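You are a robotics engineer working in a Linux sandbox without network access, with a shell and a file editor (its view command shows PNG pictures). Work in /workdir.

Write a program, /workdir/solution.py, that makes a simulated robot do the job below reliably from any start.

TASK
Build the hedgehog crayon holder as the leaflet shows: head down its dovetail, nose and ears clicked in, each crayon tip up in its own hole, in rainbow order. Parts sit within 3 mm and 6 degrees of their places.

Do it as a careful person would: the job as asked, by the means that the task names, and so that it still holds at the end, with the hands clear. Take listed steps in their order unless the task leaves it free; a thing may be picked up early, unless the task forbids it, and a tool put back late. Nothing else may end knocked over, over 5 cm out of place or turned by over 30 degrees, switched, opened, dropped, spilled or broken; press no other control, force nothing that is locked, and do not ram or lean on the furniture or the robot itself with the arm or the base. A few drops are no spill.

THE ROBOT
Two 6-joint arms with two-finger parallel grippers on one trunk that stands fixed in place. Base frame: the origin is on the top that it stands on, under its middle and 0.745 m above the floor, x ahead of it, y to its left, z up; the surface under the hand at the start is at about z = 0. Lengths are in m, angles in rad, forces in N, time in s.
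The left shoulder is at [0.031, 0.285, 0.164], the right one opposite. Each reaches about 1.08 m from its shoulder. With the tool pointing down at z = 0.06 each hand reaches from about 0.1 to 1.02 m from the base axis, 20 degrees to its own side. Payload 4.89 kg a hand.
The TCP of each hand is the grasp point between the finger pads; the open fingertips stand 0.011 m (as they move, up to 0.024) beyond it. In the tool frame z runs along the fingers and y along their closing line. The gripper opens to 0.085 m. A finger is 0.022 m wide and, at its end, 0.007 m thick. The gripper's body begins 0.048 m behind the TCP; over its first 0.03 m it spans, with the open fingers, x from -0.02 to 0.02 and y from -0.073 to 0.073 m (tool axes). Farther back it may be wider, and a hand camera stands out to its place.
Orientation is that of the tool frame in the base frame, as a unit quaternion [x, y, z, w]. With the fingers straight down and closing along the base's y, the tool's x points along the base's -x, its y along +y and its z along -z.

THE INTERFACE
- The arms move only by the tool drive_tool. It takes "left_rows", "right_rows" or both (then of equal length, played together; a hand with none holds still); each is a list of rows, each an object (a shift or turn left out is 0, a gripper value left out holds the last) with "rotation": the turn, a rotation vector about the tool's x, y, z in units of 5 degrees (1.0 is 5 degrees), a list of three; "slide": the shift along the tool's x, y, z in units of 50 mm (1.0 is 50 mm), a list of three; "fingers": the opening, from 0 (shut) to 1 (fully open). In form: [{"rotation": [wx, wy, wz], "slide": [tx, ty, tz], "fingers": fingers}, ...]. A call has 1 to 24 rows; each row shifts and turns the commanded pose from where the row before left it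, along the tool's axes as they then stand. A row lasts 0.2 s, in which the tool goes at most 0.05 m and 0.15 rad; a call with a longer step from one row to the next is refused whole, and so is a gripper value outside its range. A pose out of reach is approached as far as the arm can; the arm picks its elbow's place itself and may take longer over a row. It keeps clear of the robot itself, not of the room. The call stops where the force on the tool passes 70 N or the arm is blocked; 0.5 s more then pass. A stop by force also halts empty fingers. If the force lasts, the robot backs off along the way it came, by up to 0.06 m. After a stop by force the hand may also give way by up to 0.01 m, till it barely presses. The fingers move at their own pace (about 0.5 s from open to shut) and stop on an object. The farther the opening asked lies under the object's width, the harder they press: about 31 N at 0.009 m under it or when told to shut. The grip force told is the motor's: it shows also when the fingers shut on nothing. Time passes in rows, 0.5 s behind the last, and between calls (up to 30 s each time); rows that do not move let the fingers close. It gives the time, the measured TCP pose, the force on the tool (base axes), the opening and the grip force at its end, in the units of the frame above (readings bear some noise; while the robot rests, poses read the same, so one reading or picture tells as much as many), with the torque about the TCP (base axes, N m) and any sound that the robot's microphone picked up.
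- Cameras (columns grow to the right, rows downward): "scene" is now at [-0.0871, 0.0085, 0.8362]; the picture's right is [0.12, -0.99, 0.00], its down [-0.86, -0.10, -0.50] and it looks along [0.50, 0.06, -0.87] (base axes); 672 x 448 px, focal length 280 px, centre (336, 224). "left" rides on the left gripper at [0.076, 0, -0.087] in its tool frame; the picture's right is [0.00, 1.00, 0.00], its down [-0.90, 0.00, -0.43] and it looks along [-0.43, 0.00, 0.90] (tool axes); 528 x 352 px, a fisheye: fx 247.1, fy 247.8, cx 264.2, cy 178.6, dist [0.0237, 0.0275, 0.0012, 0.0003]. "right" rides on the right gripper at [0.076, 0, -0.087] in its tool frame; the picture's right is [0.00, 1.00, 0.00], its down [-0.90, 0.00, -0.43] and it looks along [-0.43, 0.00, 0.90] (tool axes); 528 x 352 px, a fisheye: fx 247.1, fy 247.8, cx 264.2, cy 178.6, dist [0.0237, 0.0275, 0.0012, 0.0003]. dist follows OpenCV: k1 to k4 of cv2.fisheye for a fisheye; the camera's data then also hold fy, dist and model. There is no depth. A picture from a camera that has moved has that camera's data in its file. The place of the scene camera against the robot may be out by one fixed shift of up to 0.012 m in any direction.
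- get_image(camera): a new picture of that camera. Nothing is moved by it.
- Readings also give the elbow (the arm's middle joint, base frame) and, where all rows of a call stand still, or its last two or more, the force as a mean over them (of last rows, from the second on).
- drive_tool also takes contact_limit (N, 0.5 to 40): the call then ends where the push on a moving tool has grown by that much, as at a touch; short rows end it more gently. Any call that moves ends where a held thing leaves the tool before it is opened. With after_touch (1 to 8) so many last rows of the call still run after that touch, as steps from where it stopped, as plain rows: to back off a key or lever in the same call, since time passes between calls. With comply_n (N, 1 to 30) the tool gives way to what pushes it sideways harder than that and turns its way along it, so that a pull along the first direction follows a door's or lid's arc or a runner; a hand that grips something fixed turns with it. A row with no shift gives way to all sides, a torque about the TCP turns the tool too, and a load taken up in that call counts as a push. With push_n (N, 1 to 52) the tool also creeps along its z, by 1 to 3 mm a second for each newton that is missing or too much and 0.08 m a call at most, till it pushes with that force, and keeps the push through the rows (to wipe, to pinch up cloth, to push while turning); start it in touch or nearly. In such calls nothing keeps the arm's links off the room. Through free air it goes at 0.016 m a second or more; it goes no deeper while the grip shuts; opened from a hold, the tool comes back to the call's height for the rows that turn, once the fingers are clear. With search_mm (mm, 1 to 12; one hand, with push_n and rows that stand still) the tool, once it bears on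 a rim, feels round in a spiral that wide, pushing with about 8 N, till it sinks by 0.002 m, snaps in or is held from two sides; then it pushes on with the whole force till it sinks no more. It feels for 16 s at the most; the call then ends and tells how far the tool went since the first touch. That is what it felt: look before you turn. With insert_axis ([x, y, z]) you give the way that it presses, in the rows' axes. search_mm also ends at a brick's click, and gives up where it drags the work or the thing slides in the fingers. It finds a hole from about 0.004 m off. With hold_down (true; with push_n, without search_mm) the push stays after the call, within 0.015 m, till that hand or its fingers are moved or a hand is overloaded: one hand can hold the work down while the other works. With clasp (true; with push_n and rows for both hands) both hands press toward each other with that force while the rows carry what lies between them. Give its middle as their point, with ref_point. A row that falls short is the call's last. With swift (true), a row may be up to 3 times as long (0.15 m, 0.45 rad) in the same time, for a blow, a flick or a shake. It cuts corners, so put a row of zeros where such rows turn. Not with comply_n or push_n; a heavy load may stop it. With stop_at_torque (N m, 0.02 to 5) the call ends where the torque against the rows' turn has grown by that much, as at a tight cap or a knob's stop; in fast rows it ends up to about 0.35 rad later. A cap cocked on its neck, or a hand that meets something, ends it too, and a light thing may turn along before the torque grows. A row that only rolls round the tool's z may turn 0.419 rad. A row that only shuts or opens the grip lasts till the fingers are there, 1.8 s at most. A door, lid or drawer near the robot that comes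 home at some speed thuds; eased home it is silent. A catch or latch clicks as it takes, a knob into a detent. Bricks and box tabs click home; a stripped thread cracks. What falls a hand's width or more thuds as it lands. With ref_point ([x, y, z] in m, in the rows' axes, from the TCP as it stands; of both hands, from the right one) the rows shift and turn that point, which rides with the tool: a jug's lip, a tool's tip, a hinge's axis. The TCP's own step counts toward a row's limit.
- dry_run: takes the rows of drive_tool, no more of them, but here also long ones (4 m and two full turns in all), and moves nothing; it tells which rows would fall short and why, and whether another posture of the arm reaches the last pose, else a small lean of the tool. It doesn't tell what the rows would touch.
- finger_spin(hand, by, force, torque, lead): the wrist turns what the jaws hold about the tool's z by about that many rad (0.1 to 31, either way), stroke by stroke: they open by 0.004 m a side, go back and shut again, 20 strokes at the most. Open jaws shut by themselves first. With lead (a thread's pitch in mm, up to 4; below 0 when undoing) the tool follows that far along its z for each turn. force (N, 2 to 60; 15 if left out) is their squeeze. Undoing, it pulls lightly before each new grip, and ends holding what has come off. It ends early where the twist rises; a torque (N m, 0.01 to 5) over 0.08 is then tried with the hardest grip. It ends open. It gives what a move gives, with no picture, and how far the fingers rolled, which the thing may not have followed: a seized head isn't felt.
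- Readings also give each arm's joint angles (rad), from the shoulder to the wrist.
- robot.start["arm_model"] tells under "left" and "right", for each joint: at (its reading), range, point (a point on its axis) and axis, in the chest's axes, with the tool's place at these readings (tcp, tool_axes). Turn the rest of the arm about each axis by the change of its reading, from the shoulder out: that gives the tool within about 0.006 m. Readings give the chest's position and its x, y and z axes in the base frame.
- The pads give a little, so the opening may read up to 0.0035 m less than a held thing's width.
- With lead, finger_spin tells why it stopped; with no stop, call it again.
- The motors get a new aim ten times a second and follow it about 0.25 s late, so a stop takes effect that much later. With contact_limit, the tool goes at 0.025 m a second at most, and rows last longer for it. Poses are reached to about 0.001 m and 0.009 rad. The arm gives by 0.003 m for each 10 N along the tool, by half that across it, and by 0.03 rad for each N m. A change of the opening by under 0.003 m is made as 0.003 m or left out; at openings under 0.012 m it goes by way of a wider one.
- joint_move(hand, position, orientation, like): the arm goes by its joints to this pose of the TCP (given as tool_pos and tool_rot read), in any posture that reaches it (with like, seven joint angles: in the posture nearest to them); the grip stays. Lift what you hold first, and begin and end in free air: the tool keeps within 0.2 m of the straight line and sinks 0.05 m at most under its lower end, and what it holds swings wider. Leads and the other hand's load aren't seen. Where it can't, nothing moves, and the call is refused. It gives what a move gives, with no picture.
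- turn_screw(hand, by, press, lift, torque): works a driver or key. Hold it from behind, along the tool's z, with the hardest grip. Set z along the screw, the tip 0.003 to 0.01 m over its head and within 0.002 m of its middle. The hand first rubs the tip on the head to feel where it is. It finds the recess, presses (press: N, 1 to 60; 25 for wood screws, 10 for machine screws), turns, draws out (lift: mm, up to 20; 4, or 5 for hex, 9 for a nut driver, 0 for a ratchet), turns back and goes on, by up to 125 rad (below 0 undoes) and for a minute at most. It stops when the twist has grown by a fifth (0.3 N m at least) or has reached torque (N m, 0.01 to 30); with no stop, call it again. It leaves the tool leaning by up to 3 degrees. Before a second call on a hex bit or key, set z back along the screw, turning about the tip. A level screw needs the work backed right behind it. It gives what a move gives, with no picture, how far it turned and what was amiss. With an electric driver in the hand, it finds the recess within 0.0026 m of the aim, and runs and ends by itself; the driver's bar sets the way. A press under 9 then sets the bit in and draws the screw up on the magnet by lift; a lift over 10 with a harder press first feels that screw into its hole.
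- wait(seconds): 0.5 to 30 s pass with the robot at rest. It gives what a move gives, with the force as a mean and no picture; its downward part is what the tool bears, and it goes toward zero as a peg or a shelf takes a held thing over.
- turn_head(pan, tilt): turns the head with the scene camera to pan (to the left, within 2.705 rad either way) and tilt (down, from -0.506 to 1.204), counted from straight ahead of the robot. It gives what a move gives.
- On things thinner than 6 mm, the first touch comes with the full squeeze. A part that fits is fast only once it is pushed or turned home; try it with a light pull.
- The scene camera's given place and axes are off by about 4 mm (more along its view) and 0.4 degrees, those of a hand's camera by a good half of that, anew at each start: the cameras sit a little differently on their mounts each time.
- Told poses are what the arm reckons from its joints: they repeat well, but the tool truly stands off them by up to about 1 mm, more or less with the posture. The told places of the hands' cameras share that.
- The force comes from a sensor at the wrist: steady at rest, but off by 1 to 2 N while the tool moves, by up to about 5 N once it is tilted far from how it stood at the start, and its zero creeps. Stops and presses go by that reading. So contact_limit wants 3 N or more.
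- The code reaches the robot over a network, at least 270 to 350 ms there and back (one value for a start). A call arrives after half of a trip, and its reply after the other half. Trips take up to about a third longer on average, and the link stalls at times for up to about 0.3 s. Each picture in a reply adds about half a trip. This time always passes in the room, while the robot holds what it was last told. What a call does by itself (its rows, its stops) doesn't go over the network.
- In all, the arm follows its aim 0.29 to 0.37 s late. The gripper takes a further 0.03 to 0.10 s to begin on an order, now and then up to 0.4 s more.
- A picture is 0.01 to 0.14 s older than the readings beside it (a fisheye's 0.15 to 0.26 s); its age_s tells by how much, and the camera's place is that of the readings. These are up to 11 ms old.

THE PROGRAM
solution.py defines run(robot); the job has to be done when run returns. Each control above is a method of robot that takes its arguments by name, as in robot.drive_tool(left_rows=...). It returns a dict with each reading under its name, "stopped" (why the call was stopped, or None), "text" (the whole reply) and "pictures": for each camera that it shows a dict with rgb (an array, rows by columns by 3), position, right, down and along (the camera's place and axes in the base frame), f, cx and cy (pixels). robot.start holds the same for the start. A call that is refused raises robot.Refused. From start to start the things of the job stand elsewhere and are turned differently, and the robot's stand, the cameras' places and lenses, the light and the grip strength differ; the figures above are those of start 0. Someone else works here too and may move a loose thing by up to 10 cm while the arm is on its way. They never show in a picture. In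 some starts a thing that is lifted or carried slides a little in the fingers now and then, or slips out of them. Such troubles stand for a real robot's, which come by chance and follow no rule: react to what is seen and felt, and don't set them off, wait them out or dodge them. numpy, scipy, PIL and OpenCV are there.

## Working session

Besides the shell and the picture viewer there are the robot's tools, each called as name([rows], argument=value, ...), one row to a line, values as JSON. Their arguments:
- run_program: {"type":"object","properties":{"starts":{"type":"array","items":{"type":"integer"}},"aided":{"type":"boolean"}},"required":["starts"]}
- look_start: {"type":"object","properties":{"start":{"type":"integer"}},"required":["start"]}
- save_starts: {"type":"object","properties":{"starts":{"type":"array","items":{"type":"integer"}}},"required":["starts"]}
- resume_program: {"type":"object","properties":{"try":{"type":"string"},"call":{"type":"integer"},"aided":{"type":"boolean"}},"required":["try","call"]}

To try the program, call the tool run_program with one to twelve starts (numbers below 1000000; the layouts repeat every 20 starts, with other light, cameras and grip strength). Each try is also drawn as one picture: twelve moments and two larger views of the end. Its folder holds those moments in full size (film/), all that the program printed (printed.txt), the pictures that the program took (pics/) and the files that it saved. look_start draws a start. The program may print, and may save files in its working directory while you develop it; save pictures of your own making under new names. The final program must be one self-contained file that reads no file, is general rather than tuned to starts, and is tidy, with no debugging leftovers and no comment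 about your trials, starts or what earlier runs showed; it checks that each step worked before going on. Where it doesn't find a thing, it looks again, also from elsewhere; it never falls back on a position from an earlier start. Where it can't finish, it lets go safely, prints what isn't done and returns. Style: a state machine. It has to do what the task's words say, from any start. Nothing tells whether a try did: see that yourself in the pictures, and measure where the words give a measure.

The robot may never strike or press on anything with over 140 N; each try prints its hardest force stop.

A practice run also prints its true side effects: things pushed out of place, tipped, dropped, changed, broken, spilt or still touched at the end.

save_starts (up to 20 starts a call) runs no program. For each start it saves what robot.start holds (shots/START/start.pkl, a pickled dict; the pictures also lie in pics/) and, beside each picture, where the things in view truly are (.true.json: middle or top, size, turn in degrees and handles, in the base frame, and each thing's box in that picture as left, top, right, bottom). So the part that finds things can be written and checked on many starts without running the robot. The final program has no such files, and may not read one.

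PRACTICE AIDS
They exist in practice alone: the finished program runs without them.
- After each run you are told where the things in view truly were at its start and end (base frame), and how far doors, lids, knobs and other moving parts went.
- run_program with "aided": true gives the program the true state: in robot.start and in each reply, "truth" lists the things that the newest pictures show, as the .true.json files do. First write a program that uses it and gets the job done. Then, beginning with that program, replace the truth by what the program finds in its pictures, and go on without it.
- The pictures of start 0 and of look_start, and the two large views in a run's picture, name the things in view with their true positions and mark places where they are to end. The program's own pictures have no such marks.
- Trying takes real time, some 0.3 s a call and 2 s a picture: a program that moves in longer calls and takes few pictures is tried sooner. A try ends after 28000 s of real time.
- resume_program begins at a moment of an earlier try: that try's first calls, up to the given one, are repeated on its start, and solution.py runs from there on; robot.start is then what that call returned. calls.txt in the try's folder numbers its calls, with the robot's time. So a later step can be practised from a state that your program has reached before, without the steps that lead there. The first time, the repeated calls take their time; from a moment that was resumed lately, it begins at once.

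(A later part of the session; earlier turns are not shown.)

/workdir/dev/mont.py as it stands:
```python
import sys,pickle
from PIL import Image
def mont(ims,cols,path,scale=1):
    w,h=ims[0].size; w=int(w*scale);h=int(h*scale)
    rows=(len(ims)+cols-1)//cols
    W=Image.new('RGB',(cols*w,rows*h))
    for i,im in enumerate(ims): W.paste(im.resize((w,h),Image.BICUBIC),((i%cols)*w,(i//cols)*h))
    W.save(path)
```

run_program(starts=[23,31,37,42,44,45,47,50,52,53,55,59], aided=true)

```text
start 23: the program ran to its end; ended at 946 s after 405 calls; force stops 0; side effects: none; picture: runs/029_start23/film.png
truly, at the start (base frame, m): hedgehog head middle [0.397, 0.249, 0.029], turned 168.0 degrees; red jumbo crayon middle [0.36, -0.152, 0.053], turned -90.0 degrees; orange jumbo crayon middle [0.26, -0.198, 0.053], turned -90.0 degrees; yellow jumbo crayon middle [0.36, -0.244, 0.053], turned -90.0 degrees; green jumbo crayon middle [0.26, -0.106, 0.053], turned -90.0 degrees; teal jumbo crayon middle [0.26, -0.244, 0.053], turned -90.0 degrees; blue jumbo crayon middle [0.36, -0.198, 0.053], turned -90.0 degrees; purple jumbo crayon middle [0.26, -0.152, 0.053], turned -90.0 degrees; pink jumbo crayon middle [0.36, -0.106, 0.053], turned -90.0 degrees; hedgehog nose middle [0.308, 0.28, 0.016], turned 13.0 degrees; hedgehog ear middle [0.359, 0.154, 0.016], turned 160.0 degrees; hedgehog ear middle [0.313, 0.231, 0.016], turned 33.0 degrees; hedgehog leaflet middle [0.594, -0.028, 0.133], turned -89.0 degrees
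truly, at the end (base frame, m): hedgehog head middle [0.315, 0.123, 0.029], turned -90.0 degrees; red jumbo crayon middle [0.29, 0.069, 0.083], turned -91.0 degrees; orange jumbo crayon middle [0.29, 0.034, 0.085], turned -89.0 degrees; yellow jumbo crayon middle [0.292, 0.001, 0.08], turned -90.0 degrees; green jumbo crayon middle [0.295, -0.03, 0.068], turned -87.0 degrees; teal jumbo crayon middle [0.342, 0.069, 0.083], turned -87.0 degrees; blue jumbo crayon middle [0.342, 0.035, 0.085], turned -89.0 degrees; purple jumbo crayon middle [0.34, 0.002, 0.08], turned -92.0 degrees; pink jumbo crayon middle [0.337, -0.03, 0.068], turned -92.0 degrees; hedgehog nose middle [0.315, 0.151, 0.028], turned 90.0 degrees; hedgehog ear middle [0.329, 0.106, 0.052], turned 60.0 degrees; hedgehog ear middle [0.302, 0.106, 0.052], turned 87.0 degrees
The hedgehog is built. 0 troubles

start 31: the program ran to its end; ended at 1068 s after 486 calls; force stops 0; side effects: none; picture: runs/029_start31/film.png
truly, at the start (base frame, m): hedgehog head middle [0.346, 0.26, 0.029], turned 155.0 degrees; red jumbo crayon middle [0.36, -0.152, 0.053], turned -90.0 degrees; orange jumbo crayon middle [0.26, -0.198, 0.053], turned -90.0 degrees; yellow jumbo crayon middle [0.36, -0.244, 0.053], turned -90.0 degrees; green jumbo crayon middle [0.26, -0.106, 0.053], turned -90.0 degrees; teal jumbo crayon middle [0.26, -0.244, 0.053], turned -90.0 degrees; blue jumbo crayon middle [0.36, -0.198, 0.053], turned -90.0 degrees; purple jumbo crayon middle [0.26, -0.152, 0.053], turned -90.0 degrees; pink jumbo crayon middle [0.36, -0.106, 0.053], turned -90.0 degrees; hedgehog nose middle [0.255, 0.119, 0.016], turned 155.0 degrees; hedgehog ear middle [0.33, 0.13, 0.016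], turned -11.0 degrees; hedgehog ear middle [0.369, 0.186, 0.016], turned -23.0 degrees; hedgehog leaflet middle [0.585, 0.072, 0.133], turned -88.0 degrees; hedgehog body middle [0.315, 0.021, 0.038], turned -90.0 degrees; hedgehog kit board middle [0.295, 0.05, 0.013], turned -90.0 degrees
truly, at the end (base frame, m): hedgehog head middle [0.317, 0.124, 0.029], turned -90.0 degrees; red jumbo crayon middle [0.291, 0.069, 0.083], turned -92.0 degrees; orange jumbo crayon middle [0.29, 0.035, 0.085], turned -90.0 degrees; yellow jumbo crayon middle [0.292, 0.002, 0.08], turned -90.0 degrees; green jumbo crayon middle [0.294, -0.029, 0.069], turned -89.0 degrees; teal jumbo crayon middle [0.342, 0.069, 0.083], turned -88.0 degrees; blue jumbo crayon middle [0.342, 0.035, 0.085], turned -91.0 degrees; purple jumbo crayon middle [0.34, 0.002, 0.08], turned -94.0 degrees; pink jumbo crayon middle [0.337, -0.03, 0.068], turned -95.0 degrees; hedgehog nose middle [0.317, 0.151, 0.028], turned 60.0 degrees; hedgehog ear middle [0.303, 0.107, 0.052], turned 89.0 degrees; hedgehog ear middle [0.33, 0.106, 0.052], turned 59.0 degrees
The hedgehog is built. 0 troubles

start 37: the program ran to its end; ended at 788 s after 367 calls; force stops 0; side effects: none; picture: runs/029_start37/film.png
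truly, at the start (base frame, m): hedgehog head middle [0.374, 0.177, 0.029], turned 75.0 degrees; red jumbo crayon middle [0.41, -0.202, 0.053], turned -90.0 degrees; orange jumbo crayon middle [0.31, -0.248, 0.053], turned -90.0 degrees; yellow jumbo crayon middle [0.41, -0.294, 0.053], turned -90.0 degrees; green jumbo crayon middle [0.31, -0.156, 0.053], turned -90.0 degrees; teal jumbo crayon middle [0.31, -0.294, 0.053], turned -90.0 degrees; blue jumbo crayon middle [0.41, -0.248, 0.053], turned -90.0 degrees; purple jumbo crayon middle [0.31, -0.202, 0.053], turned -90.0 degrees; pink jumbo crayon middle [0.41, -0.156, 0.053], turned -90.0 degrees; hedgehog nose middle [0.381, 0.328, 0.016], turned -89.0 degrees; hedgehog ear middle [0.468, 0.113, 0.016], turned 120.0 degrees; hedgehog ear middle [0.523, 0.159, 0.007], turned -24.0 degrees; hedgehog leaflet middle [0.637, -0.011, 0.133], turned -89.0 degrees; hedgehog body middle [0.365, -0.029, 0.038], turned -90.0 degrees
truly, at the end (base frame, m): hedgehog head middle [0.365, 0.071, 0.029], turned -90.0 degrees; red jumbo crayon middle [0.34, 0.016, 0.083], turned -91.0 degrees; orange jumbo crayon middle [0.34, -0.018, 0.085], turned -89.0 degrees; yellow jumbo crayon middle [0.342, -0.051, 0.08], turned -89.0 degrees; green jumbo crayon middle [0.345, -0.083, 0.068], turned -87.0 degrees; teal jumbo crayon middle [0.391, 0.017, 0.083], turned -88.0 degrees; blue jumbo crayon middle [0.392, -0.017, 0.085], turned -89.0 degrees; purple jumbo crayon middle [0.39, -0.051, 0.08], turned -91.0 degrees; pink jumbo crayon middle [0.388, -0.082, 0.068], turned -94.0 degrees; hedgehog nose middle [0.365, 0.099, 0.028], turned 89.0 degrees; hedgehog ear middle [0.351, 0.054, 0.052], turned 120.0 degrees; hedgehog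 ear middle [0.378, 0.054, 0.052], turned -30.0 degrees
The hedgehog is built. 0 troubles

start 42: the program ran to its end; ended at 911 s after 412 calls; force stops 0; side effects: none; picture: runs/029_start42/film.png
truly, at the start (base frame, m): hedgehog head middle [0.391, 0.155, 0.029], turned 31.0 degrees; red jumbo crayon middle [0.36, -0.202, 0.053], turned -90.0 degrees; orange jumbo crayon middle [0.26, -0.248, 0.053], turned -90.0 degrees; yellow jumbo crayon middle [0.36, -0.294, 0.053], turned -90.0 degrees; green jumbo crayon middle [0.26, -0.156, 0.053], turned -90.0 degrees; teal jumbo crayon middle [0.26, -0.294, 0.053], turned -90.0 degrees; blue jumbo crayon middle [0.36, -0.248, 0.053], turned -90.0 degrees; purple jumbo crayon middle [0.26, -0.202, 0.053], turned -90.0 degrees; pink jumbo crayon middle [0.36, -0.156, 0.053], turned -90.0 degrees; hedgehog nose middle [0.293, 0.307, 0.016], turned -21.0 degrees; hedgehog ear middle [0.312, 0.129, 0.016], turned -70.0 degrees; hedgehog ear middle [0.306, 0.174, 0.016], turned 14.0 degrees; hedgehog leaflet middle [0.593, 0.015, 0.133], turned -89.0 degrees; hedgehog body middle [0.315, -0.029, 0.038], turned -90.0 degrees; hedgehog kit board middle [0.295, 0.0, 0.013], turned -90.0 degrees
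truly, at the end (base frame, m): hedgehog head middle [0.318, 0.073, 0.029], turned -90.0 degrees; red jumbo crayon middle [0.293, 0.019, 0.083], turned -90.0 degrees; orange jumbo crayon middle [0.293, -0.016, 0.085], turned -90.0 degrees; yellow jumbo crayon middle [0.294, -0.049, 0.08], turned -89.0 degrees; green jumbo crayon middle [0.297, -0.08, 0.069], turned -89.0 degrees; teal jumbo crayon middle [0.344, 0.019, 0.083], turned -89.0 degrees; blue jumbo crayon middle [0.344, -0.015, 0.085], turned -90.0 degrees; purple jumbo crayon middle [0.343, -0.049, 0.08], turned -93.0 degrees; pink jumbo crayon middle [0.34, -0.08, 0.068], turned -95.0 degrees; hedgehog nose middle [0.318, 0.101, 0.028], turned 90.0 degrees; hedgehog ear middle [0.305, 0.056, 0.052], turned 120.0 degrees; hedgehog ear middle [0.332, 0.056, 0.052], turned 61.0 degrees
The hedgehog is built. 0 troubles

start 44: the program ran to its end; ended at 2088 s after 1052 calls; force stops 0; side effects: none; picture: runs/029_start44/film.png
truly, at the start (base frame, m): hedgehog head middle [0.443, 0.204, 0.029], turned 61.0 degrees; red jumbo crayon middle [0.41, -0.102, 0.053], turned -90.0 degrees; orange jumbo crayon middle [0.31, -0.148, 0.053], turned -90.0 degrees; yellow jumbo crayon middle [0.41, -0.194, 0.053], turned -90.0 degrees; green jumbo crayon middle [0.31, -0.056, 0.053], turned -90.0 degrees; teal jumbo crayon middle [0.31, -0.194, 0.053], turned -90.0 degrees; blue jumbo crayon middle [0.41, -0.148, 0.053], turned -90.0 degrees; purple jumbo crayon middle [0.31, -0.102, 0.053], turned -90.0 degrees; pink jumbo crayon middle [0.41, -0.056, 0.053], turned -90.0 degrees; hedgehog nose middle [0.307, 0.402, 0.016], turned -100.0 degrees; hedgehog ear middle [0.474,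 0.135, 0.016], turned -21.0 degrees; hedgehog ear middle [0.318, 0.181, 0.016], turned -20.0 degrees; hedgehog leaflet middle [0.644, 0.073, 0.133], turned -90.0 degrees; hedgehog body middle [0.365, 0.071, 0.038], turned -90.0 degrees; hedgehog kit board middle [0.345, 0.1, 0.013], turned -90.0 degrees
truly, at the end (base frame, m): hedgehog head middle [0.366, 0.167, 0.029], turned -91.0 degrees; red jumbo crayon middle [0.41, -0.102, 0.053], turned -90.0 degrees; orange jumbo crayon middle [0.31, -0.148, 0.053], turned -90.0 degrees; yellow jumbo crayon middle [0.41, -0.194, 0.053], turned -90.0 degrees; green jumbo crayon middle [0.31, -0.056, 0.053], turned -90.0 degrees; teal jumbo crayon middle [0.314, 0.015, 0.016], turned -146.0 degrees; blue jumbo crayon middle [0.39, 0.078, 0.085], turned -91.0 degrees; purple jumbo crayon middle [0.389, 0.045, 0.08], turned -92.0 degrees; pink jumbo crayon middle [0.386, 0.013, 0.068], turned -100.0 degrees; hedgehog nose middle [0.366, 0.195, 0.028], turned 89.0 degrees; hedgehog ear middle [0.379, 0.15, 0.052], turned 59.0 degrees; hedgehog ear middle [0.352, 0.15, 0.052], turned 89.0 degrees
Not done: teal, green, yellow, orange, r 12 troubles

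start 45: the program ran to its end; ended at 885 s after 403 calls; force stops 0; side effects: none; picture: runs/029_start45/film.png
truly, at the start (base frame, m): hedgehog head middle [0.398, 0.239, 0.029], turned -49.0 degrees; red jumbo crayon middle [0.41, -0.102, 0.053], turned -90.0 degrees; orange jumbo crayon middle [0.31, -0.148, 0.053], turned -90.0 degrees; yellow jumbo crayon middle [0.41, -0.194, 0.053], turned -90.0 degrees; green jumbo crayon middle [0.31, -0.056, 0.053], turned -90.0 degrees; teal jumbo crayon middle [0.31, -0.194, 0.053], turned -90.0 degrees; blue jumbo crayon middle [0.41, -0.148, 0.053], turned -90.0 degrees; purple jumbo crayon middle [0.31, -0.102, 0.053], turned -90.0 degrees; pink jumbo crayon middle [0.41, -0.056, 0.053], turned -90.0 degrees; hedgehog nose middle [0.293, 0.177, 0.016], turned -154.0 degrees; hedgehog ear middle [0.352, 0.316, 0.016], turned 133.0 degrees; hedgehog ear middle [0.488, 0.314, 0.016], turned 97.0 degrees; hedgehog leaflet middle [0.635, 0.128, 0.133], turned -88.0 degrees; hedgehog body middle [0.365, 0.071, 0.038], turned -90.0 degrees; hedgehog kit board middle [0.345, 0.1, 0.013], turned -90.0 degrees
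truly, at the end (base frame, m): hedgehog head middle [0.364, 0.172, 0.029], turned -89.0 degrees; red jumbo crayon middle [0.34, 0.117, 0.083], turned -90.0 degrees; orange jumbo crayon middle [0.34, 0.083, 0.085], turned -89.0 degrees; yellow jumbo crayon middle [0.342, 0.05, 0.08], turned -87.0 degrees; green jumbo crayon middle [0.346, 0.018, 0.069], turned -86.0 degrees; teal jumbo crayon middle [0.391, 0.118, 0.083], turned -87.0 degrees; blue jumbo crayon middle [0.392, 0.084, 0.085], turned -87.0 degrees; purple jumbo crayon middle [0.391, 0.051, 0.08], turned -91.0 degrees; pink jumbo crayon middle [0.39, 0.019, 0.068], turned -102.0 degrees; hedgehog nose middle [0.364, 0.2, 0.028], turned 90.0 degrees; hedgehog ear middle [0.351, 0.155, 0.052], turned 90.0 degrees; hedgehog ear middle [0.378, 0.155, 0.052], turned 60.0 degrees
The hedgehog is built. 0 troubles

start 47: the program ran to its end; ended at 869 s after 400 calls; force stops 0; side effects: none; picture: runs/029_start47/film.png
truly, at the start (base frame, m): hedgehog head middle [0.387, 0.179, 0.029], turned 122.0 degrees; red jumbo crayon middle [0.41, -0.202, 0.053], turned -90.0 degrees; orange jumbo crayon middle [0.31, -0.248, 0.053], turned -90.0 degrees; yellow jumbo crayon middle [0.41, -0.294, 0.053], turned -90.0 degrees; green jumbo crayon middle [0.31, -0.156, 0.053], turned -90.0 degrees; teal jumbo crayon middle [0.31, -0.294, 0.053], turned -90.0 degrees; blue jumbo crayon middle [0.41, -0.248, 0.053], turned -90.0 degrees; purple jumbo crayon middle [0.31, -0.202, 0.053], turned -90.0 degrees; pink jumbo crayon middle [0.41, -0.156, 0.053], turned -90.0 degrees; hedgehog nose middle [0.351, 0.335, 0.016], turned -76.0 degrees; hedgehog ear middle [0.464, 0.124, 0.016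], turned -36.0 degrees; hedgehog ear middle [0.469, 0.038, 0.016], turned -48.0 degrees; hedgehog leaflet middle [0.645, 0.058, 0.133], turned -90.0 degrees; hedgehog body middle [0.365, -0.028, 0.038], turned -90.0 degrees; hedgehog kit board middle [0.345, 0.0, 0.013], turned -90.0 degrees
truly, at the end (base frame, m): hedgehog head middle [0.369, 0.07, 0.029], turned -92.0 degrees; red jumbo crayon middle [0.341, 0.017, 0.083], turned -92.0 degrees; orange jumbo crayon middle [0.34, -0.018, 0.085], turned -92.0 degrees; yellow jumbo crayon middle [0.34, -0.05, 0.08], turned -91.0 degrees; green jumbo crayon middle [0.341, -0.082, 0.068], turned -89.0 degrees; teal jumbo crayon middle [0.392, 0.015, 0.083], turned -90.0 degrees; blue jumbo crayon middle [0.391, -0.019, 0.085], turned -92.0 degrees; purple jumbo crayon middle [0.389, -0.052, 0.08], turned -93.0 degrees; pink jumbo crayon middle [0.384, -0.084, 0.068], turned -97.0 degrees; hedgehog nose middle [0.37, 0.098, 0.028], turned 88.0 degrees; hedgehog ear middle [0.355, 0.053, 0.052], turned 117.0 degrees; hedgehog ear middle [0.382, 0.052, 0.052], turned 57.0 degrees
The hedgehog is built. 0 troubles

start 50: the program ran to its end; ended at 831 s after 376 calls; force stops 0; side effects: none; picture: runs/029_start50/film.png
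truly, at the start (base frame, m): hedgehog head middle [0.409, 0.006, 0.029], turned 7.0 degrees; red jumbo crayon middle [0.41, -0.302, 0.053], turned -90.0 degrees; orange jumbo crayon middle [0.31, -0.348, 0.053], turned -90.0 degrees; yellow jumbo crayon middle [0.41, -0.394, 0.053], turned -90.0 degrees; green jumbo crayon middle [0.31, -0.256, 0.053], turned -90.0 degrees; teal jumbo crayon middle [0.31, -0.394, 0.053], turned -90.0 degrees; blue jumbo crayon middle [0.41, -0.348, 0.053], turned -90.0 degrees; purple jumbo crayon middle [0.31, -0.302, 0.053], turned -90.0 degrees; pink jumbo crayon middle [0.41, -0.256, 0.053], turned -90.0 degrees; hedgehog nose middle [0.329, 0.193, 0.016], turned 140.0 degrees; hedgehog ear middle [0.443, 0.098, 0.016], turned 80.0 degrees; hedgehog ear middle [0.363, 0.061, 0.016], turned -15.0 degrees; hedgehog leaflet middle [0.642, -0.093, 0.133], turned -89.0 degrees; hedgehog body middle [0.365, -0.128, 0.038], turned -90.0 degrees; hedgehog kit board middle [0.345, -0.1, 0.013], turned -90.0 degrees
truly, at the end (base frame, m): hedgehog head middle [0.366, -0.031, 0.029], turned -89.0 degrees; red jumbo crayon middle [0.342, -0.086, 0.083], turned -90.0 degrees; orange jumbo crayon middle [0.342, -0.12, 0.085], turned -90.0 degrees; yellow jumbo crayon middle [0.344, -0.154, 0.08], turned -88.0 degrees; green jumbo crayon middle [0.347, -0.185, 0.069], turned -89.0 degrees; teal jumbo crayon middle [0.393, -0.085, 0.083], turned -88.0 degrees; blue jumbo crayon middle [0.394, -0.12, 0.085], turned -89.0 degrees; purple jumbo crayon middle [0.393, -0.153, 0.08], turned -92.0 degrees; pink jumbo crayon middle [0.39, -0.185, 0.068], turned -94.0 degrees; hedgehog nose middle [0.366, -0.003, 0.028], turned 89.0 degrees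; hedgehog ear middle [0.38, -0.048, 0.052], turned 61.0 degrees; hedgehog ear middle [0.353, -0.049, 0.052], turned 123.0 degrees
The hedgehog is built. 0 troubles

start 52: the program ran to its end; ended at 878 s after 393 calls; force stops 0; side effects: none; picture: runs/029_start52/film.png
truly, at the start (base frame, m): hedgehog head middle [0.417, 0.214, 0.029], turned 14.0 degrees; red jumbo crayon middle [0.41, -0.152, 0.053], turned -90.0 degrees; orange jumbo crayon middle [0.31, -0.198, 0.053], turned -90.0 degrees; yellow jumbo crayon middle [0.41, -0.244, 0.053], turned -90.0 degrees; green jumbo crayon middle [0.31, -0.106, 0.053], turned -90.0 degrees; teal jumbo crayon middle [0.31, -0.244, 0.053], turned -90.0 degrees; blue jumbo crayon middle [0.41, -0.198, 0.053], turned -90.0 degrees; purple jumbo crayon middle [0.31, -0.152, 0.053], turned -90.0 degrees; pink jumbo crayon middle [0.41, -0.106, 0.053], turned -90.0 degrees; hedgehog nose middle [0.295, 0.36, 0.016], turned -134.0 degrees; hedgehog ear middle [0.473, 0.006, 0.016], turned 12.0 degrees; hedgehog ear middle [0.447, -0.024, 0.016], turned -115.0 degrees; hedgehog leaflet middle [0.635, 0.05, 0.133], turned -90.0 degrees; hedgehog body middle [0.365, 0.022, 0.038], turned -90.0 degrees; hedgehog kit board middle [0.345, 0.05, 0.013], turned -90.0 degrees
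truly, at the end (base frame, m): hedgehog head middle [0.367, 0.123, 0.029], turned -90.0 degrees; red jumbo crayon middle [0.341, 0.068, 0.083], turned -92.0 degrees; orange jumbo crayon middle [0.34, 0.034, 0.085], turned -90.0 degrees; yellow jumbo crayon middle [0.342, 0.001, 0.08], turned -89.0 degrees; green jumbo crayon middle [0.344, -0.031, 0.068], turned -87.0 degrees; teal jumbo crayon middle [0.392, 0.068, 0.083], turned -89.0 degrees; blue jumbo crayon middle [0.392, 0.034, 0.085], turned -92.0 degrees; purple jumbo crayon middle [0.391, 0.001, 0.08], turned -93.0 degrees; pink jumbo crayon middle [0.387, -0.031, 0.068], turned -95.0 degrees; hedgehog nose middle [0.367, 0.15, 0.028], turned 90.0 degrees; hedgehog ear middle [0.353, 0.105, 0.052], turned 149.0 degrees; hedgehog ear middle [0.38, 0.105, 0.052], turned 61.0 degrees
The hedgehog is built. 0 troubles

start 53: the program ran to its end; ended at 892 s after 401 calls; force stops 0; side effects: none; picture: runs/029_start53/film.png
truly, at the start (base frame, m): hedgehog head middle [0.458, 0.209, 0.029], turned -152.0 degrees; red jumbo crayon middle [0.41, -0.202, 0.053], turned -90.0 degrees; orange jumbo crayon middle [0.31, -0.248, 0.053], turned -90.0 degrees; yellow jumbo crayon middle [0.41, -0.294, 0.053], turned -90.0 degrees; green jumbo crayon middle [0.31, -0.156, 0.053], turned -90.0 degrees; teal jumbo crayon middle [0.31, -0.294, 0.053], turned -90.0 degrees; blue jumbo crayon middle [0.41, -0.248, 0.053], turned -90.0 degrees; purple jumbo crayon middle [0.31, -0.202, 0.053], turned -90.0 degrees; pink jumbo crayon middle [0.41, -0.156, 0.053], turned -90.0 degrees; hedgehog nose middle [0.351, 0.296, 0.016], turned 14.0 degrees; hedgehog ear middle [0.483, 0.134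, 0.016], turned 90.0 degrees; hedgehog ear middle [0.387, 0.144, 0.016], turned 159.0 degrees; hedgehog leaflet middle [0.644, -0.054, 0.133], turned -90.0 degrees; hedgehog body middle [0.365, -0.029, 0.038], turned -90.0 degrees
truly, at the end (base frame, m): hedgehog head middle [0.367, 0.068, 0.029], turned -89.0 degrees; red jumbo crayon middle [0.342, 0.013, 0.083], turned -91.0 degrees; orange jumbo crayon middle [0.341, -0.021, 0.085], turned -90.0 degrees; yellow jumbo crayon middle [0.343, -0.055, 0.08], turned -92.0 degrees; green jumbo crayon middle [0.345, -0.086, 0.069], turned -89.0 degrees; teal jumbo crayon middle [0.393, 0.013, 0.083], turned -89.0 degrees; blue jumbo crayon middle [0.393, -0.022, 0.085], turned -92.0 degrees; purple jumbo crayon middle [0.391, -0.055, 0.08], turned -92.0 degrees; pink jumbo crayon middle [0.388, -0.086, 0.068], turned -95.0 degrees; hedgehog nose middle [0.366, 0.096, 0.028], turned 91.0 degrees; hedgehog ear middle [0.38, 0.051, 0.052], turned 60.0 degrees; hedgehog ear middle [0.353, 0.05, 0.052], turned 120.0 degrees
The hedgehog is built. 0 troubles

start 55: the program ran to its end; ended at 961 s after 452 calls; force stops 0; side effects: none; picture: runs/029_start55/film.png
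truly, at the start (base frame, m): hedgehog head middle [0.403, 0.199, 0.029], turned -105.0 degrees; red jumbo crayon middle [0.41, -0.202, 0.053], turned -90.0 degrees; orange jumbo crayon middle [0.31, -0.248, 0.053], turned -90.0 degrees; yellow jumbo crayon middle [0.41, -0.294, 0.053], turned -90.0 degrees; green jumbo crayon middle [0.31, -0.156, 0.053], turned -90.0 degrees; teal jumbo crayon middle [0.31, -0.294, 0.053], turned -90.0 degrees; blue jumbo crayon middle [0.41, -0.248, 0.053], turned -90.0 degrees; purple jumbo crayon middle [0.31, -0.202, 0.053], turned -90.0 degrees; pink jumbo crayon middle [0.41, -0.156, 0.053], turned -90.0 degrees; hedgehog nose middle [0.368, 0.28, 0.016], turned -92.0 degrees; hedgehog ear middle [0.417, 0.064, 0.016], turned 169.0 degrees; hedgehog ear middle [0.411, 0.101, 0.016], turned -138.0 degrees; hedgehog leaflet middle [0.64, -0.006, 0.133], turned -91.0 degrees; hedgehog body middle [0.365, -0.029, 0.038], turned -90.0 degrees; hedgehog kit board middle [0.345, 0.0, 0.013], turned -90.0 degrees
truly, at the end (base frame, m): hedgehog head middle [0.368, 0.071, 0.029], turned -91.0 degrees; red jumbo crayon middle [0.342, 0.017, 0.083], turned -92.0 degrees; orange jumbo crayon middle [0.341, -0.018, 0.085], turned -91.0 degrees; yellow jumbo crayon middle [0.342, -0.051, 0.08], turned -90.0 degrees; green jumbo crayon middle [0.344, -0.082, 0.068], turned -88.0 degrees; teal jumbo crayon middle [0.393, 0.016, 0.083], turned -88.0 degrees; blue jumbo crayon middle [0.393, -0.018, 0.085], turned -90.0 degrees; purple jumbo crayon middle [0.391, -0.052, 0.08], turned -94.0 degrees; pink jumbo crayon middle [0.387, -0.083, 0.068], turned -95.0 degrees; hedgehog nose middle [0.368, 0.099, 0.028], turned 89.0 degrees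; hedgehog ear middle [0.354, 0.054, 0.052], turned 118.0 degrees; hedgehog ear middle [0.381, 0.053, 0.052], turned 58.0 degrees
The hedgehog is built. 1 troubles

start 59: the program ran to its end; ended at 968 s after 415 calls; force stops 0; side effects: none; picture: runs/029_start59/film.png
truly, at the start (base frame, m): hedgehog head middle [0.263, 0.014, 0.029], turned 1.0 degrees; red jumbo crayon middle [0.36, -0.302, 0.053], turned -90.0 degrees; orange jumbo crayon middle [0.26, -0.348, 0.053], turned -90.0 degrees; yellow jumbo crayon middle [0.36, -0.394, 0.053], turned -90.0 degrees; green jumbo crayon middle [0.26, -0.256, 0.053], turned -90.0 degrees; teal jumbo crayon middle [0.26, -0.394, 0.053], turned -90.0 degrees; blue jumbo crayon middle [0.36, -0.348, 0.053], turned -90.0 degrees; purple jumbo crayon middle [0.26, -0.302, 0.053], turned -90.0 degrees; pink jumbo crayon middle [0.36, -0.256, 0.053], turned -90.0 degrees; hedgehog nose middle [0.305, 0.127, 0.016], turned -8.0 degrees; hedgehog ear middle [0.336, 0.039, 0.016], turned 119.0 degrees; hedgehog ear middle [0.418, 0.0, 0.016], turned -70.0 degrees; hedgehog leaflet middle [0.593, -0.177, 0.133], turned -91.0 degrees; hedgehog body middle [0.315, -0.129, 0.038], turned -90.0 degrees; hedgehog kit board middle [0.295, -0.1, 0.013], turned -90.0 degrees
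truly, at the end (base frame, m): hedgehog head middle [0.316, -0.026, 0.029], turned -90.0 degrees; red jumbo crayon middle [0.29, -0.081, 0.083], turned -92.0 degrees; orange jumbo crayon middle [0.289, -0.115, 0.085], turned -91.0 degrees; yellow jumbo crayon middle [0.29, -0.147, 0.08], turned -90.0 degrees; green jumbo crayon middle [0.292, -0.18, 0.068], turned -122.0 degrees; teal jumbo crayon middle [0.341, -0.081, 0.083], turned 61.0 degrees; blue jumbo crayon middle [0.341, -0.116, 0.085], turned -91.0 degrees; purple jumbo crayon middle [0.339, -0.148, 0.08], turned -92.0 degrees; pink jumbo crayon middle [0.335, -0.18, 0.068], turned -96.0 degrees; hedgehog nose middle [0.316, 0.002, 0.028], turned 90.0 degrees; hedgehog ear middle [0.329, -0.043, 0.052], turned 60.0 degrees; hedgehog ear middle [0.302, -0.043, 0.052], turned 120.0 degrees
The hedgehog is built. 0 troubles
```

```bash
cd /workdir && python dev/s.py 029_start44 | cut -c1-1500; python dev/s.py 029_start55 | cut -c1-300; python dev/s.py 029_start59 | cut -c1-300
```

```text
== 029_start44
  head left 249 #110 | SURVEY CALIBRATE i SET_ASIDE i l p(-1.5,-0.1,1.1) v {body 0.24}
  nose left 332 #148 | i l hand[0.0, 0.08, 1.94][-0.0, -0.0, 0.0] w13.2>13.2 p(-0.1,0.8,13.2) w12.0>9.5 p(-1.5,0.3,4.7) P20s v
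  left ear left 398 #181 | i l p(-0.2,0.0,7.0) P20s v
  right ear left 503 #234 | i SET_ASIDE i l w9.1>6.2 p(-0.8,0.4,4.1) P20s v
  pink right 550 #255 | l p(0.4,-0.2,2.4) v
  purple right 584 #272 | l p(-0.4,0.2,2.0) v
  blue right 618 #289 | l p(0.7,0.0,2.4) v
   l [298 heard: thud] [298 stopped in row 18 (right hand): the held thing left the tool; the commanded pose] <teal: it slipped out of the fingers@#296> SURVEY i <teal: it is not seen where it was expected@#327> SURVEY i <teal: it is not seen where it was expected@#367> SURVEY i <teal: there is no room to take hold of it@#415> SURVEY i <teal: it is not seen where it was expected@#486> SURVEY i <teal: it is not seen where it was expected@#567> SURVEY i <teal: it is not seen where it was expected@#648> SURVEY i <teal: it is not seen where it was expected@#729> SURVEY <teal: it is not found@#812> SURVEY <teal: it is not found@#883> SURVEY i <teal: it is not seen where it was expected@#954> SURVEY i <teal: it is not seen where it was expected@#1037> <Not done: teal, green, yellow, orange, red@#1037> cpu 374 calls 1052
== 029_start55
  head left 249 #110 | SURVEY CALIBRATE i SET_ASIDE i l p(-1.4,-0.8,-0.1) v {body 0.24}
  nose left 397 #183 | i {nose 0.40} <nose: the nose is not seen where it was expected@#118> SURVEY i l p(0.2,0.6,3.0) P20s v
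  left ear left 497 #236 | i SET_ASIDE i l p(0.6,-0.2,3.4) P20s v
  right ear left 606 #290 | i SET_ASIDE i l w9.2>6.5 p(0.3,-0.1,3.1) P20s v
  pink right 655 #311 | l p(-0.1,-0.2,1.2) v
  purple right 689 #328 | l p(0.5,0.7,2.1) v
  blue right 724 #345 | l p(0.0,-0.2,2.3) v
  teal right 763 #363 | l p(0.0,0.7,2.9) v
  green right 797 #380 | l p(-0.3,0.6,0.4) v
  yellow right 832 #397 | l p(-0.6,0.0,1.9) v
  orange right 867 #414 | l p(-0.1,0.2,1.9) v
  red right 903 #431 | l p(-0.2,0.7,1.3) v
  green right 928 #441 | REVIEW v
   REVIEW {head 0.44} <The hedgehog is built.@#441> cpu 100 calls 452
== 029_start59
  head left 233 #96 | SURVEY CALIBRATE i l p(-1.4,-0.9,3.1) P12 v
  nose left 353 #151 | i SET_ASIDE i l w9.7>6.8 p(-0.1,0.2,2.7) P20s v
  left ear left 417 #184 | i l w9.2>6.5 p(-0.5,0.5,3.5) P20s v
  right ear left 528 #237 | i SET_ASIDE i l p(0.5,-0.2,2.8) P20s v
  pink right 580 #258 | l p(-0.5,-0.3,2.0) v
  purple right 617 #275 | l p(-0.6,-0.1,2.1) v
  blue right 654 #292 | l p(-0.2,0.4,2.5) v
  teal right 714 #316 | [dry right hand would fall short: row 19 (row 19: the arm would meet the robot's body] [dry right hand would fall short: row 19 (row 19: the arm would meet the robot's body] [dry right hand would fall short: row 21 (row 21: the arm would meet the robot's body] l p(0.4,0.3,2.3
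  green right 782 #341 | l p(0.2,-0.5,1.5) v {body 0.49}
  yellow right 827 #359 | l p(0.1,-0.3,1.9) v
  orange right 865 #376 | l p(-0.4,0.0,1.5) v
  red right 908 #394 | l w20.6>18.1 p(-0.1,0.0,0.9) v
  green right 935 #404 | REVIEW {head 0.43} v
   REVIEW <The hedgehog is built.@#404> cpu 87 calls 415
```

View /workdir/runs/029_start44/film.png

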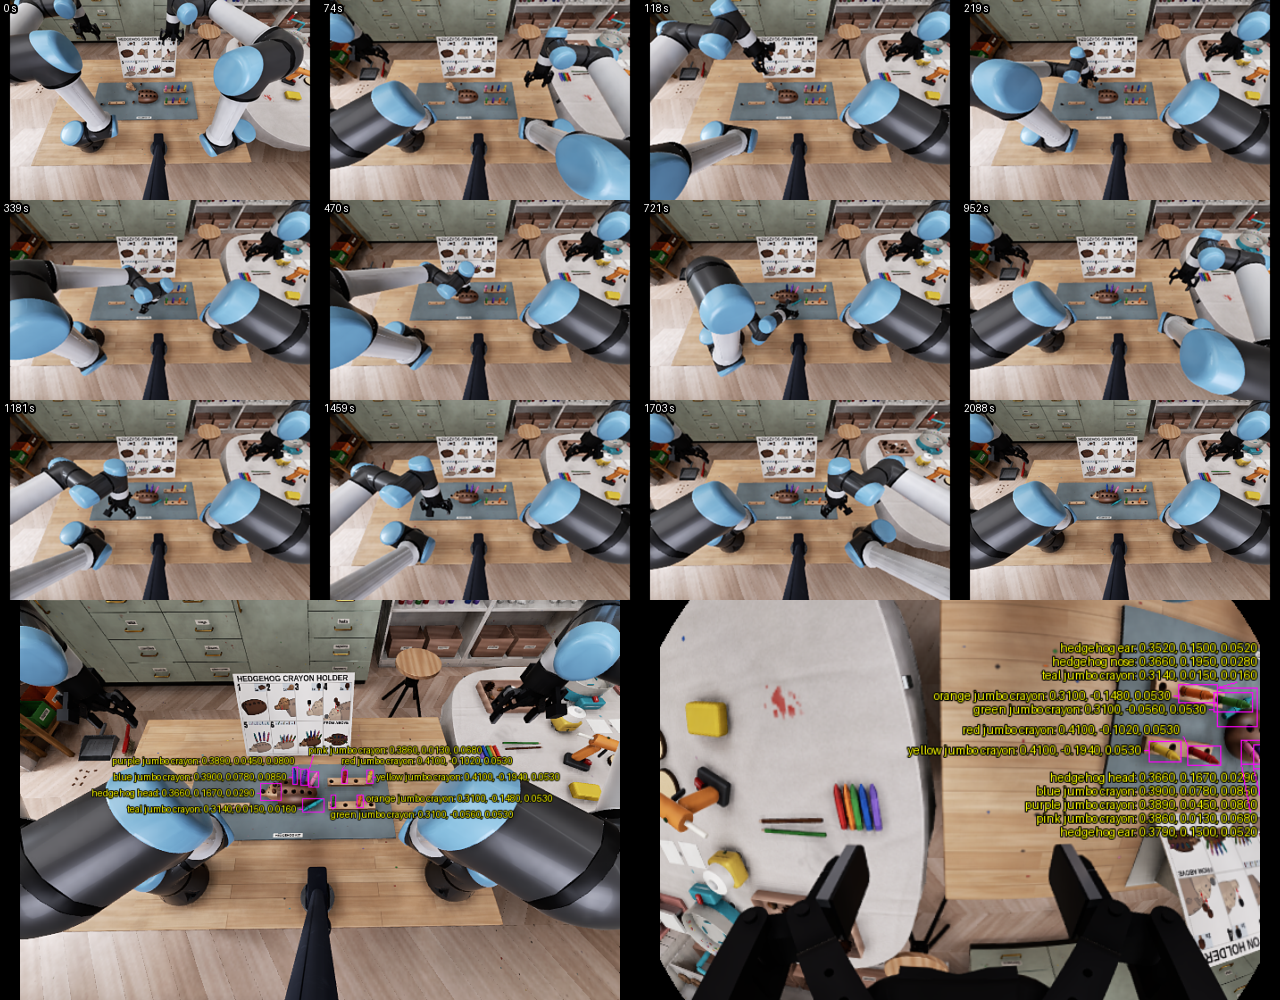

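```bash
cd /workdir && awk '/slipped/{f=1} f' runs/029_start44/dbg.txt | grep -v -E "knob|as was asked|^-- (choose|plan)" | cut -c1-170 | head -110; cat dev/o13.py; cat dev/h.py; cat dev/ov.py
```

```text
!! teal: it slipped out of the fingers
-- recover teal right 638 #298
-- survey teal right 641 #300
   pic 57 (call 304)
   pic 58 (call 307)
   pic 59 (call 310)
   pic 60 (call 313)
   pic 61 (call 318)
   pic 62 (call 321)
   pic 63 (call 324)
   pic 64 (call 327)
  match body 0.79  [364.4  69.3  38. ] yaw 88.5 err [-0.6  0.3 -0. ] T -91.0 0
  match board 0.63  [359.5  75.8  17.5] yaw 0.0 err [ 14.5 -24.2   4.5] T -90.0 0
  rod [0.319 0.013 0.019] [-0.54  0.84 -0.02] 0.79
-- inspect teal left 685 #327
   pic 65 (call 331)
   pic 66 (call 334)
   pic 67 (call 339)
  rod [0.315 0.02  0.044] [ 0.22 -0.35 -0.91] 0.23
!! teal: it is not seen where it was expected
-- recover teal left 721 #339
-- survey teal left 721 #339
   pic 68 (call 344)
   pic 69 (call 347)
   pic 70 (call 350)
   pic 71 (call 353)
   pic 72 (call 358)
   pic 73 (call 361)
   pic 74 (call 364)
   pic 75 (call 367)
  match body 0.79  [364.4  69.1  38. ] yaw 88.8 err [-0.6  0.1 -0. ] T -91.0 0
  match board 0.63  [359.2  75.4  17.5] yaw 0.0
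  rod [0.32  0.016 0.026] [-0.24  0.77  0.58] 0.55
-- inspect teal right 770 #367
   pic 76 (call 371)
   pic 77 (call 374)
   pic 78 (call 378)
  rod [0.325 0.022 0.041] [-0.24 -0.41 -0.88] 0.36
!! teal: it is not seen where it was expected
-- recover teal right 800 #378
-- survey teal right 800 #378
   pic 79 (call 382)
   pic 80 (call 385)
   pic 81 (call 388)
   pic 82 (call 391)
   pic 83 (call 396)
   pic 84 (call 399)
   pic 85 (call 402)
   pic 86 (call 405)
  match body 0.79  [364.4  69.1  38. ] yaw 88.8 err [-0.6  0.1 -0. ] T -91.0 0
  match board 0.63  [359.2  75.3  17.5] yaw 0.0 err [ 14.2 -24.7   4.5] T -90.0 0
  rod [0.32  0.016 0.025] [ 0.25 -0.79 -0.56] 0.57
-- inspect teal left 847 #405
   pic 87 (call 409)
   pic 88 (call 412)
   pic 89 (call 415)
  rod [0.319 0.013 0.035] [-0.04  0.06  1.  ] 0.51
  settle 0.50 0.27 True [-0.24  0.    0.97] [324.1  10.4   8.3]
  settled teal [323.8  10.4   9.3] yaw 116.7 err [ 9.8 -4.6 -6.7] T -146.0 90
-- make_room teal left 872 #415
-- nudge teal left 872 #415
!! teal: there is no room to take hold of it
-- recover teal left 872 #415
-- survey teal left 872 #415
   pic 90 (call 418)
   pic 91 (call 421)
   pic 92 (call 424)
   pic 93 (call 427)
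   pic 94 (call 432)
   pic 95 (call 435)
   pic 96 (call 438)
   pic 97 (call 441)
  match body 0.79  [364.7  69.4  38. ] yaw 88.8
  match board 0.66  [359.9  76.1  17.5] yaw 0.0
  rod [0.322 0.015 0.027] [0.27 0.3  0.91] 0.59
   pic 98 (call 444)
   pic 99 (call 447)
   pic 100 (call 450)
   pic 101 (call 453)
   pic 102 (call 456)
   pic 103 (call 459)
   pic 104 (call 462)
   pic 105 (call 468)
   pic 106 (call 471)
   pic 107 (call 474)
   pic 108 (call 477)
   pic 109 (call 480)
   pic 110 (call 483)
   pic 111 (call 486)
  match body 0.80  [364.8  69.3  38. ] yaw 88.8 err [-0.2  0.3 -0. ] T -91.0 0
  match board 0.62  [359.8  75.8  17.5] yaw 0.0 err [ 14.8 -24.2   4.5] T -90.0 0
  rod [0.32  0.015 0.023] [ 0.57 -0.82  0.08] 0.84
-- inspect teal left 1018 #486
   pic 112 (call 489)
   pic 113 (call 492)
   pic 114 (call 495)
  rod [0.317 0.012 0.033] [ 0.06 -0.14  0.99] 0.38
!! teal: it is not seen where it was expected
-- recover teal left 1048 #495
-- survey teal left 1048 #495
   pic 115 (call 499)
   pic 116 (call 502)
   pic 117 (call 505)
   pic 118 (call 508)
   pic 119 (call 513)
   pic 120 (call 516)
   pic 121 (call 519)
   pic 122 (call 522)
  match body 0.79  [364.8  69.3  38. ] yaw 88.7
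  match board 0.67  [359.8  76.   17.5] yaw 0.0
exec(open('/workdir/dev/h.py').read())
class Fake: start = pickle.load(open('/workdir/shots/0/start.pkl','rb'))
DBG = lambda *a, **k: None
cases = [('026_start37', [35, 36]), ('026_start37', [45, 46])] + [('026_start36', [i, i + 1]) for i in (18, 54, 65, 95, 105, 115)] + [('026_start29', [35, 36]), ('026_start31', [37, 38])]
def G(knob, yaws, slopes, spread=0, n=1):
    return [pointing(level(yaw * DEG) - slope * UP, knob + spread * level(k * 2 * math.pi / n + (2.4 * i if n == 1 else 0))) @ shift(z=-KNOB_LENGTH / 2) for i, (yaw, slope) in enumerate(itertools.product(yaws, slopes)) for k in range(n)]
LW = (1.5, 3, 3, 15, 5, 0); Y = range(0, 360, 30)
K = lambda p: carry(p, KNOB_LENGTH / 2 * UP)
def v0(k, s): return best_fit(PEG, G(k, Y, (0, .8)), s, LW)
def v1(k, s): return best_fit(PEG, G(k, Y, (0, .8)), s, (1.5, 6, 6, 15, 5, 0), 8 * MM)
def v2(k, s):
    a = best_fit(PEG, G(k, Y, (0, .8), 6 * MM), s, LW); k2 = K(a[1]); k2[2] = k[2]
    return max(a, v0(k2, s), key=lambda x: x[0])
def v3(k, s):
    a = best_fit(PEG, G(k, Y, (0,), 6 * MM, 5), s, LW); k2 = K(a[1]); k2[2] = k[2]
    return max(a, v0(k2, s), key=lambda x: x[0])
def mk(r, n, step):
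    def v(k, s):
        a = best_fit(PEG, G(k, range(0, 360, step), (0,), r * MM, n) + G(k, range(0, 360, step), (0, .8)), s, LW); k2 = K(a[1]); k2[2] = k[2]
        return max(a, v0(k2, s), key=lambda x: x[0])
    return v
def bf(shape, poses, sights, leeway, reach=4 * MM):
    things = [Thing('', shape, p) for p in poses]
    while True:
        scores = [fit(t, sights, leeway, reach) for t in things]
        things = [things[i] for i in np.argsort(scores)[::-1][:len(things) // 3]] or things[int(np.argmax(scores))]
        if not isinstance(things, list): return max(scores), things.pose
def mk2(r, n, step):
    return lambda k, s: bf(PEG, G(k, range(0, 360, step), (0,), r * MM, n) + G(k, range(0, 360, 30), (0, .8)), s, LW)
def one(c):
    run, idx = c; L = pickle.load(open('runs/%s/log.pkl' % run, 'rb')); rng = np.random.default_rng(1)
    j = Job(Fake); D = dict(L[idx[0]]['things'])
    for t in (j.racks, j.leaflet, j.body, *j.parts): t.pose = D.get(t.name)
    views = [mkview(L[i], L[i]['mount']) for i in idx]
    c = min([np.array(t['centre']) for t in L[idx[0]]['truth'] if ' ear' in t['name'] or 'nose' in t['name']], key=lambda c: np.linalg.norm(views[0].project(c) - views[0].centre + (0, 35)))
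    sights = j.sights(views, c, *j.pegs)
    ref = best_fit(PEG, [pointing(level(yaw * DEG), c) @ shift(z=-.0025) for yaw in Y], sights, LW)[1]
    chart = Chart([(v, v.mask(j.things(*j.pegs))) for v in views], c, 0.03)
    kn = search_knobs(chart, j.room()); out = ''
    starts = [kn[0][0]] + [K(ref) + 8 * MM * level(a) for a in np.arange(5) * 1.256]
    for f in (mk2(7, 6, 45), mk2(7, 6, 30), mk2(7, 1, 5)):
        t = time.process_time(); r = [f(k, sights) for k in starts]
        out += ' ' + ''.join('+' if gap(p, ref) < 2 * MM and s > .6 else '-' for s, p in r) + ' %.1f' % ((time.process_time() - t) / 6)
    return '%s %s off %s' % (run, idx, '') + out
from multiprocessing import Pool
with Pool(2) as p:
    for l in p.imap(one, cases): print(l, flush=True)
import sys,pickle,glob,time,os
DBG=lambda *a,**k:print(*a)
for f in sorted(glob.glob('/workdir/src/*.py')): exec(compile(open(f).read(),f,'exec'))
sys.path.insert(0,'/workdir/dev')
from mont import mont
from PIL import Image
np.set_printoptions(suppress=True,linewidth=170,precision=2)
RUNS={int(d.split('start')[1]):d for d in glob.glob('/workdir/runs/01[34]_start*')}
def mkview(e,mount=np.zeros(6)):
    s=e['state'];h=e['hand']
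    tool=frame(Rotation.from_quat(s[h+'_tool_rot']).as_matrix(),s[h+'_tool_pos'])
    v=View(h,e['pic'],mount,tool,min(s[h+'_width'],.085)); v.tag=e['tag']; v.hand=h; v.truth=e['truth']; return v
def load(s):
    return [mkview(e) for e in pickle.load(open(RUNS[s]+'/log.pkl','rb'))]
def truths(V):
    T={}
    for v in V:
        for t in v.truth: T[(t['name'],tuple(np.round(t['centre'],2)))]=t
    T=list(T.values()); get=lambda k:[t for t in T if k in t['name']]
    c=np.array(get('pink')[0]['centre']); o={}
    o['board']=shift(c[0]-.065,c[1]+.156,.009)
    b=get('body')[0]; o['body']=shift(*b['centre'][:2],.009)@turn(z=(b['yaw']+180)*DEG)@shift(.0705)
    h=get('head')[0]; o['head']=shift(*h['centre'][:2],.009)@turn(z=(h['yaw']+180)*DEG)@shift(-.028)
    o['leaflet']=get('leaflet')[0]; o['pegs']=get(' ear')+get('nose'); o['crayons']=get('crayon')
    return o
def err(a,b):
    d=inverse(b)@a; return np.r_[d[:3,3]/MM,rotation_vector(d)[2]/DEG].round(1)
# overlay: ov.py RUN name size scale idx...   (green: last fit on that picture; red: belief at the time)
exec(open('/workdir/dev/h.py').read())
d = glob.glob('/workdir/runs/%s*' % sys.argv[1])[0]; name = sys.argv[2]; N = int(sys.argv[3]); S = int(sys.argv[4])
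L = pickle.load(open(d + '/log.pkl', 'rb')); F = pickle.load(open(d + '/fits.pkl', 'rb'))
shape = HEAD if name == 'head' else BODY if name == 'body' else CRAYON if name in CRAYON_HUES else PEG
ims = []
for i in map(int, sys.argv[5:]):
    e = L[i]; v = mkview(e, e['mount']); P = [(p, (255, 0, 0)) for n, p in e['things'] if n == name] + [(f[2], (0, 255, 0)) for f in F if f[1] == name and i in f[3]][:1]
    c = np.clip(v.project(Thing('', shape, P[-1][0]).middle).round().astype(int) - N // 2, 0, (528 - N, 352 - N))
    im = e['pic']['rgb'].copy(); im[v.free == 0] = im[v.free == 0] * 0.7 + (0, 0, 50)
    im = cv2.resize(im[c[1]:c[1] + N, c[0]:c[0] + N], None, fx=S, fy=S, interpolation=cv2.INTER_CUBIC)
    for pose, col in P:
        for p in outline(v, Thing('', shape, pose), 3)[1]: cv2.circle(im, tuple(((p - c + .5) * S - .5).round().astype(int).tolist()), 1, col, -1)
    ims.append(im)
k = max(1, 1300 // (N * S))
while len(ims) > k and len(ims) % k: ims.append(ims[0] * 0)
cv2.imwrite('/workdir/v/a.png', np.vstack([np.hstack(ims[i:i + k]) for i in range(0, len(ims), k)])[..., ::-1])
```

```bash
cd /workdir && python dev/ov.py 029_start44 teal 300 1 65 66 67 76 77 78 87 88 89 112 113 114
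```

```text
(no output)
```

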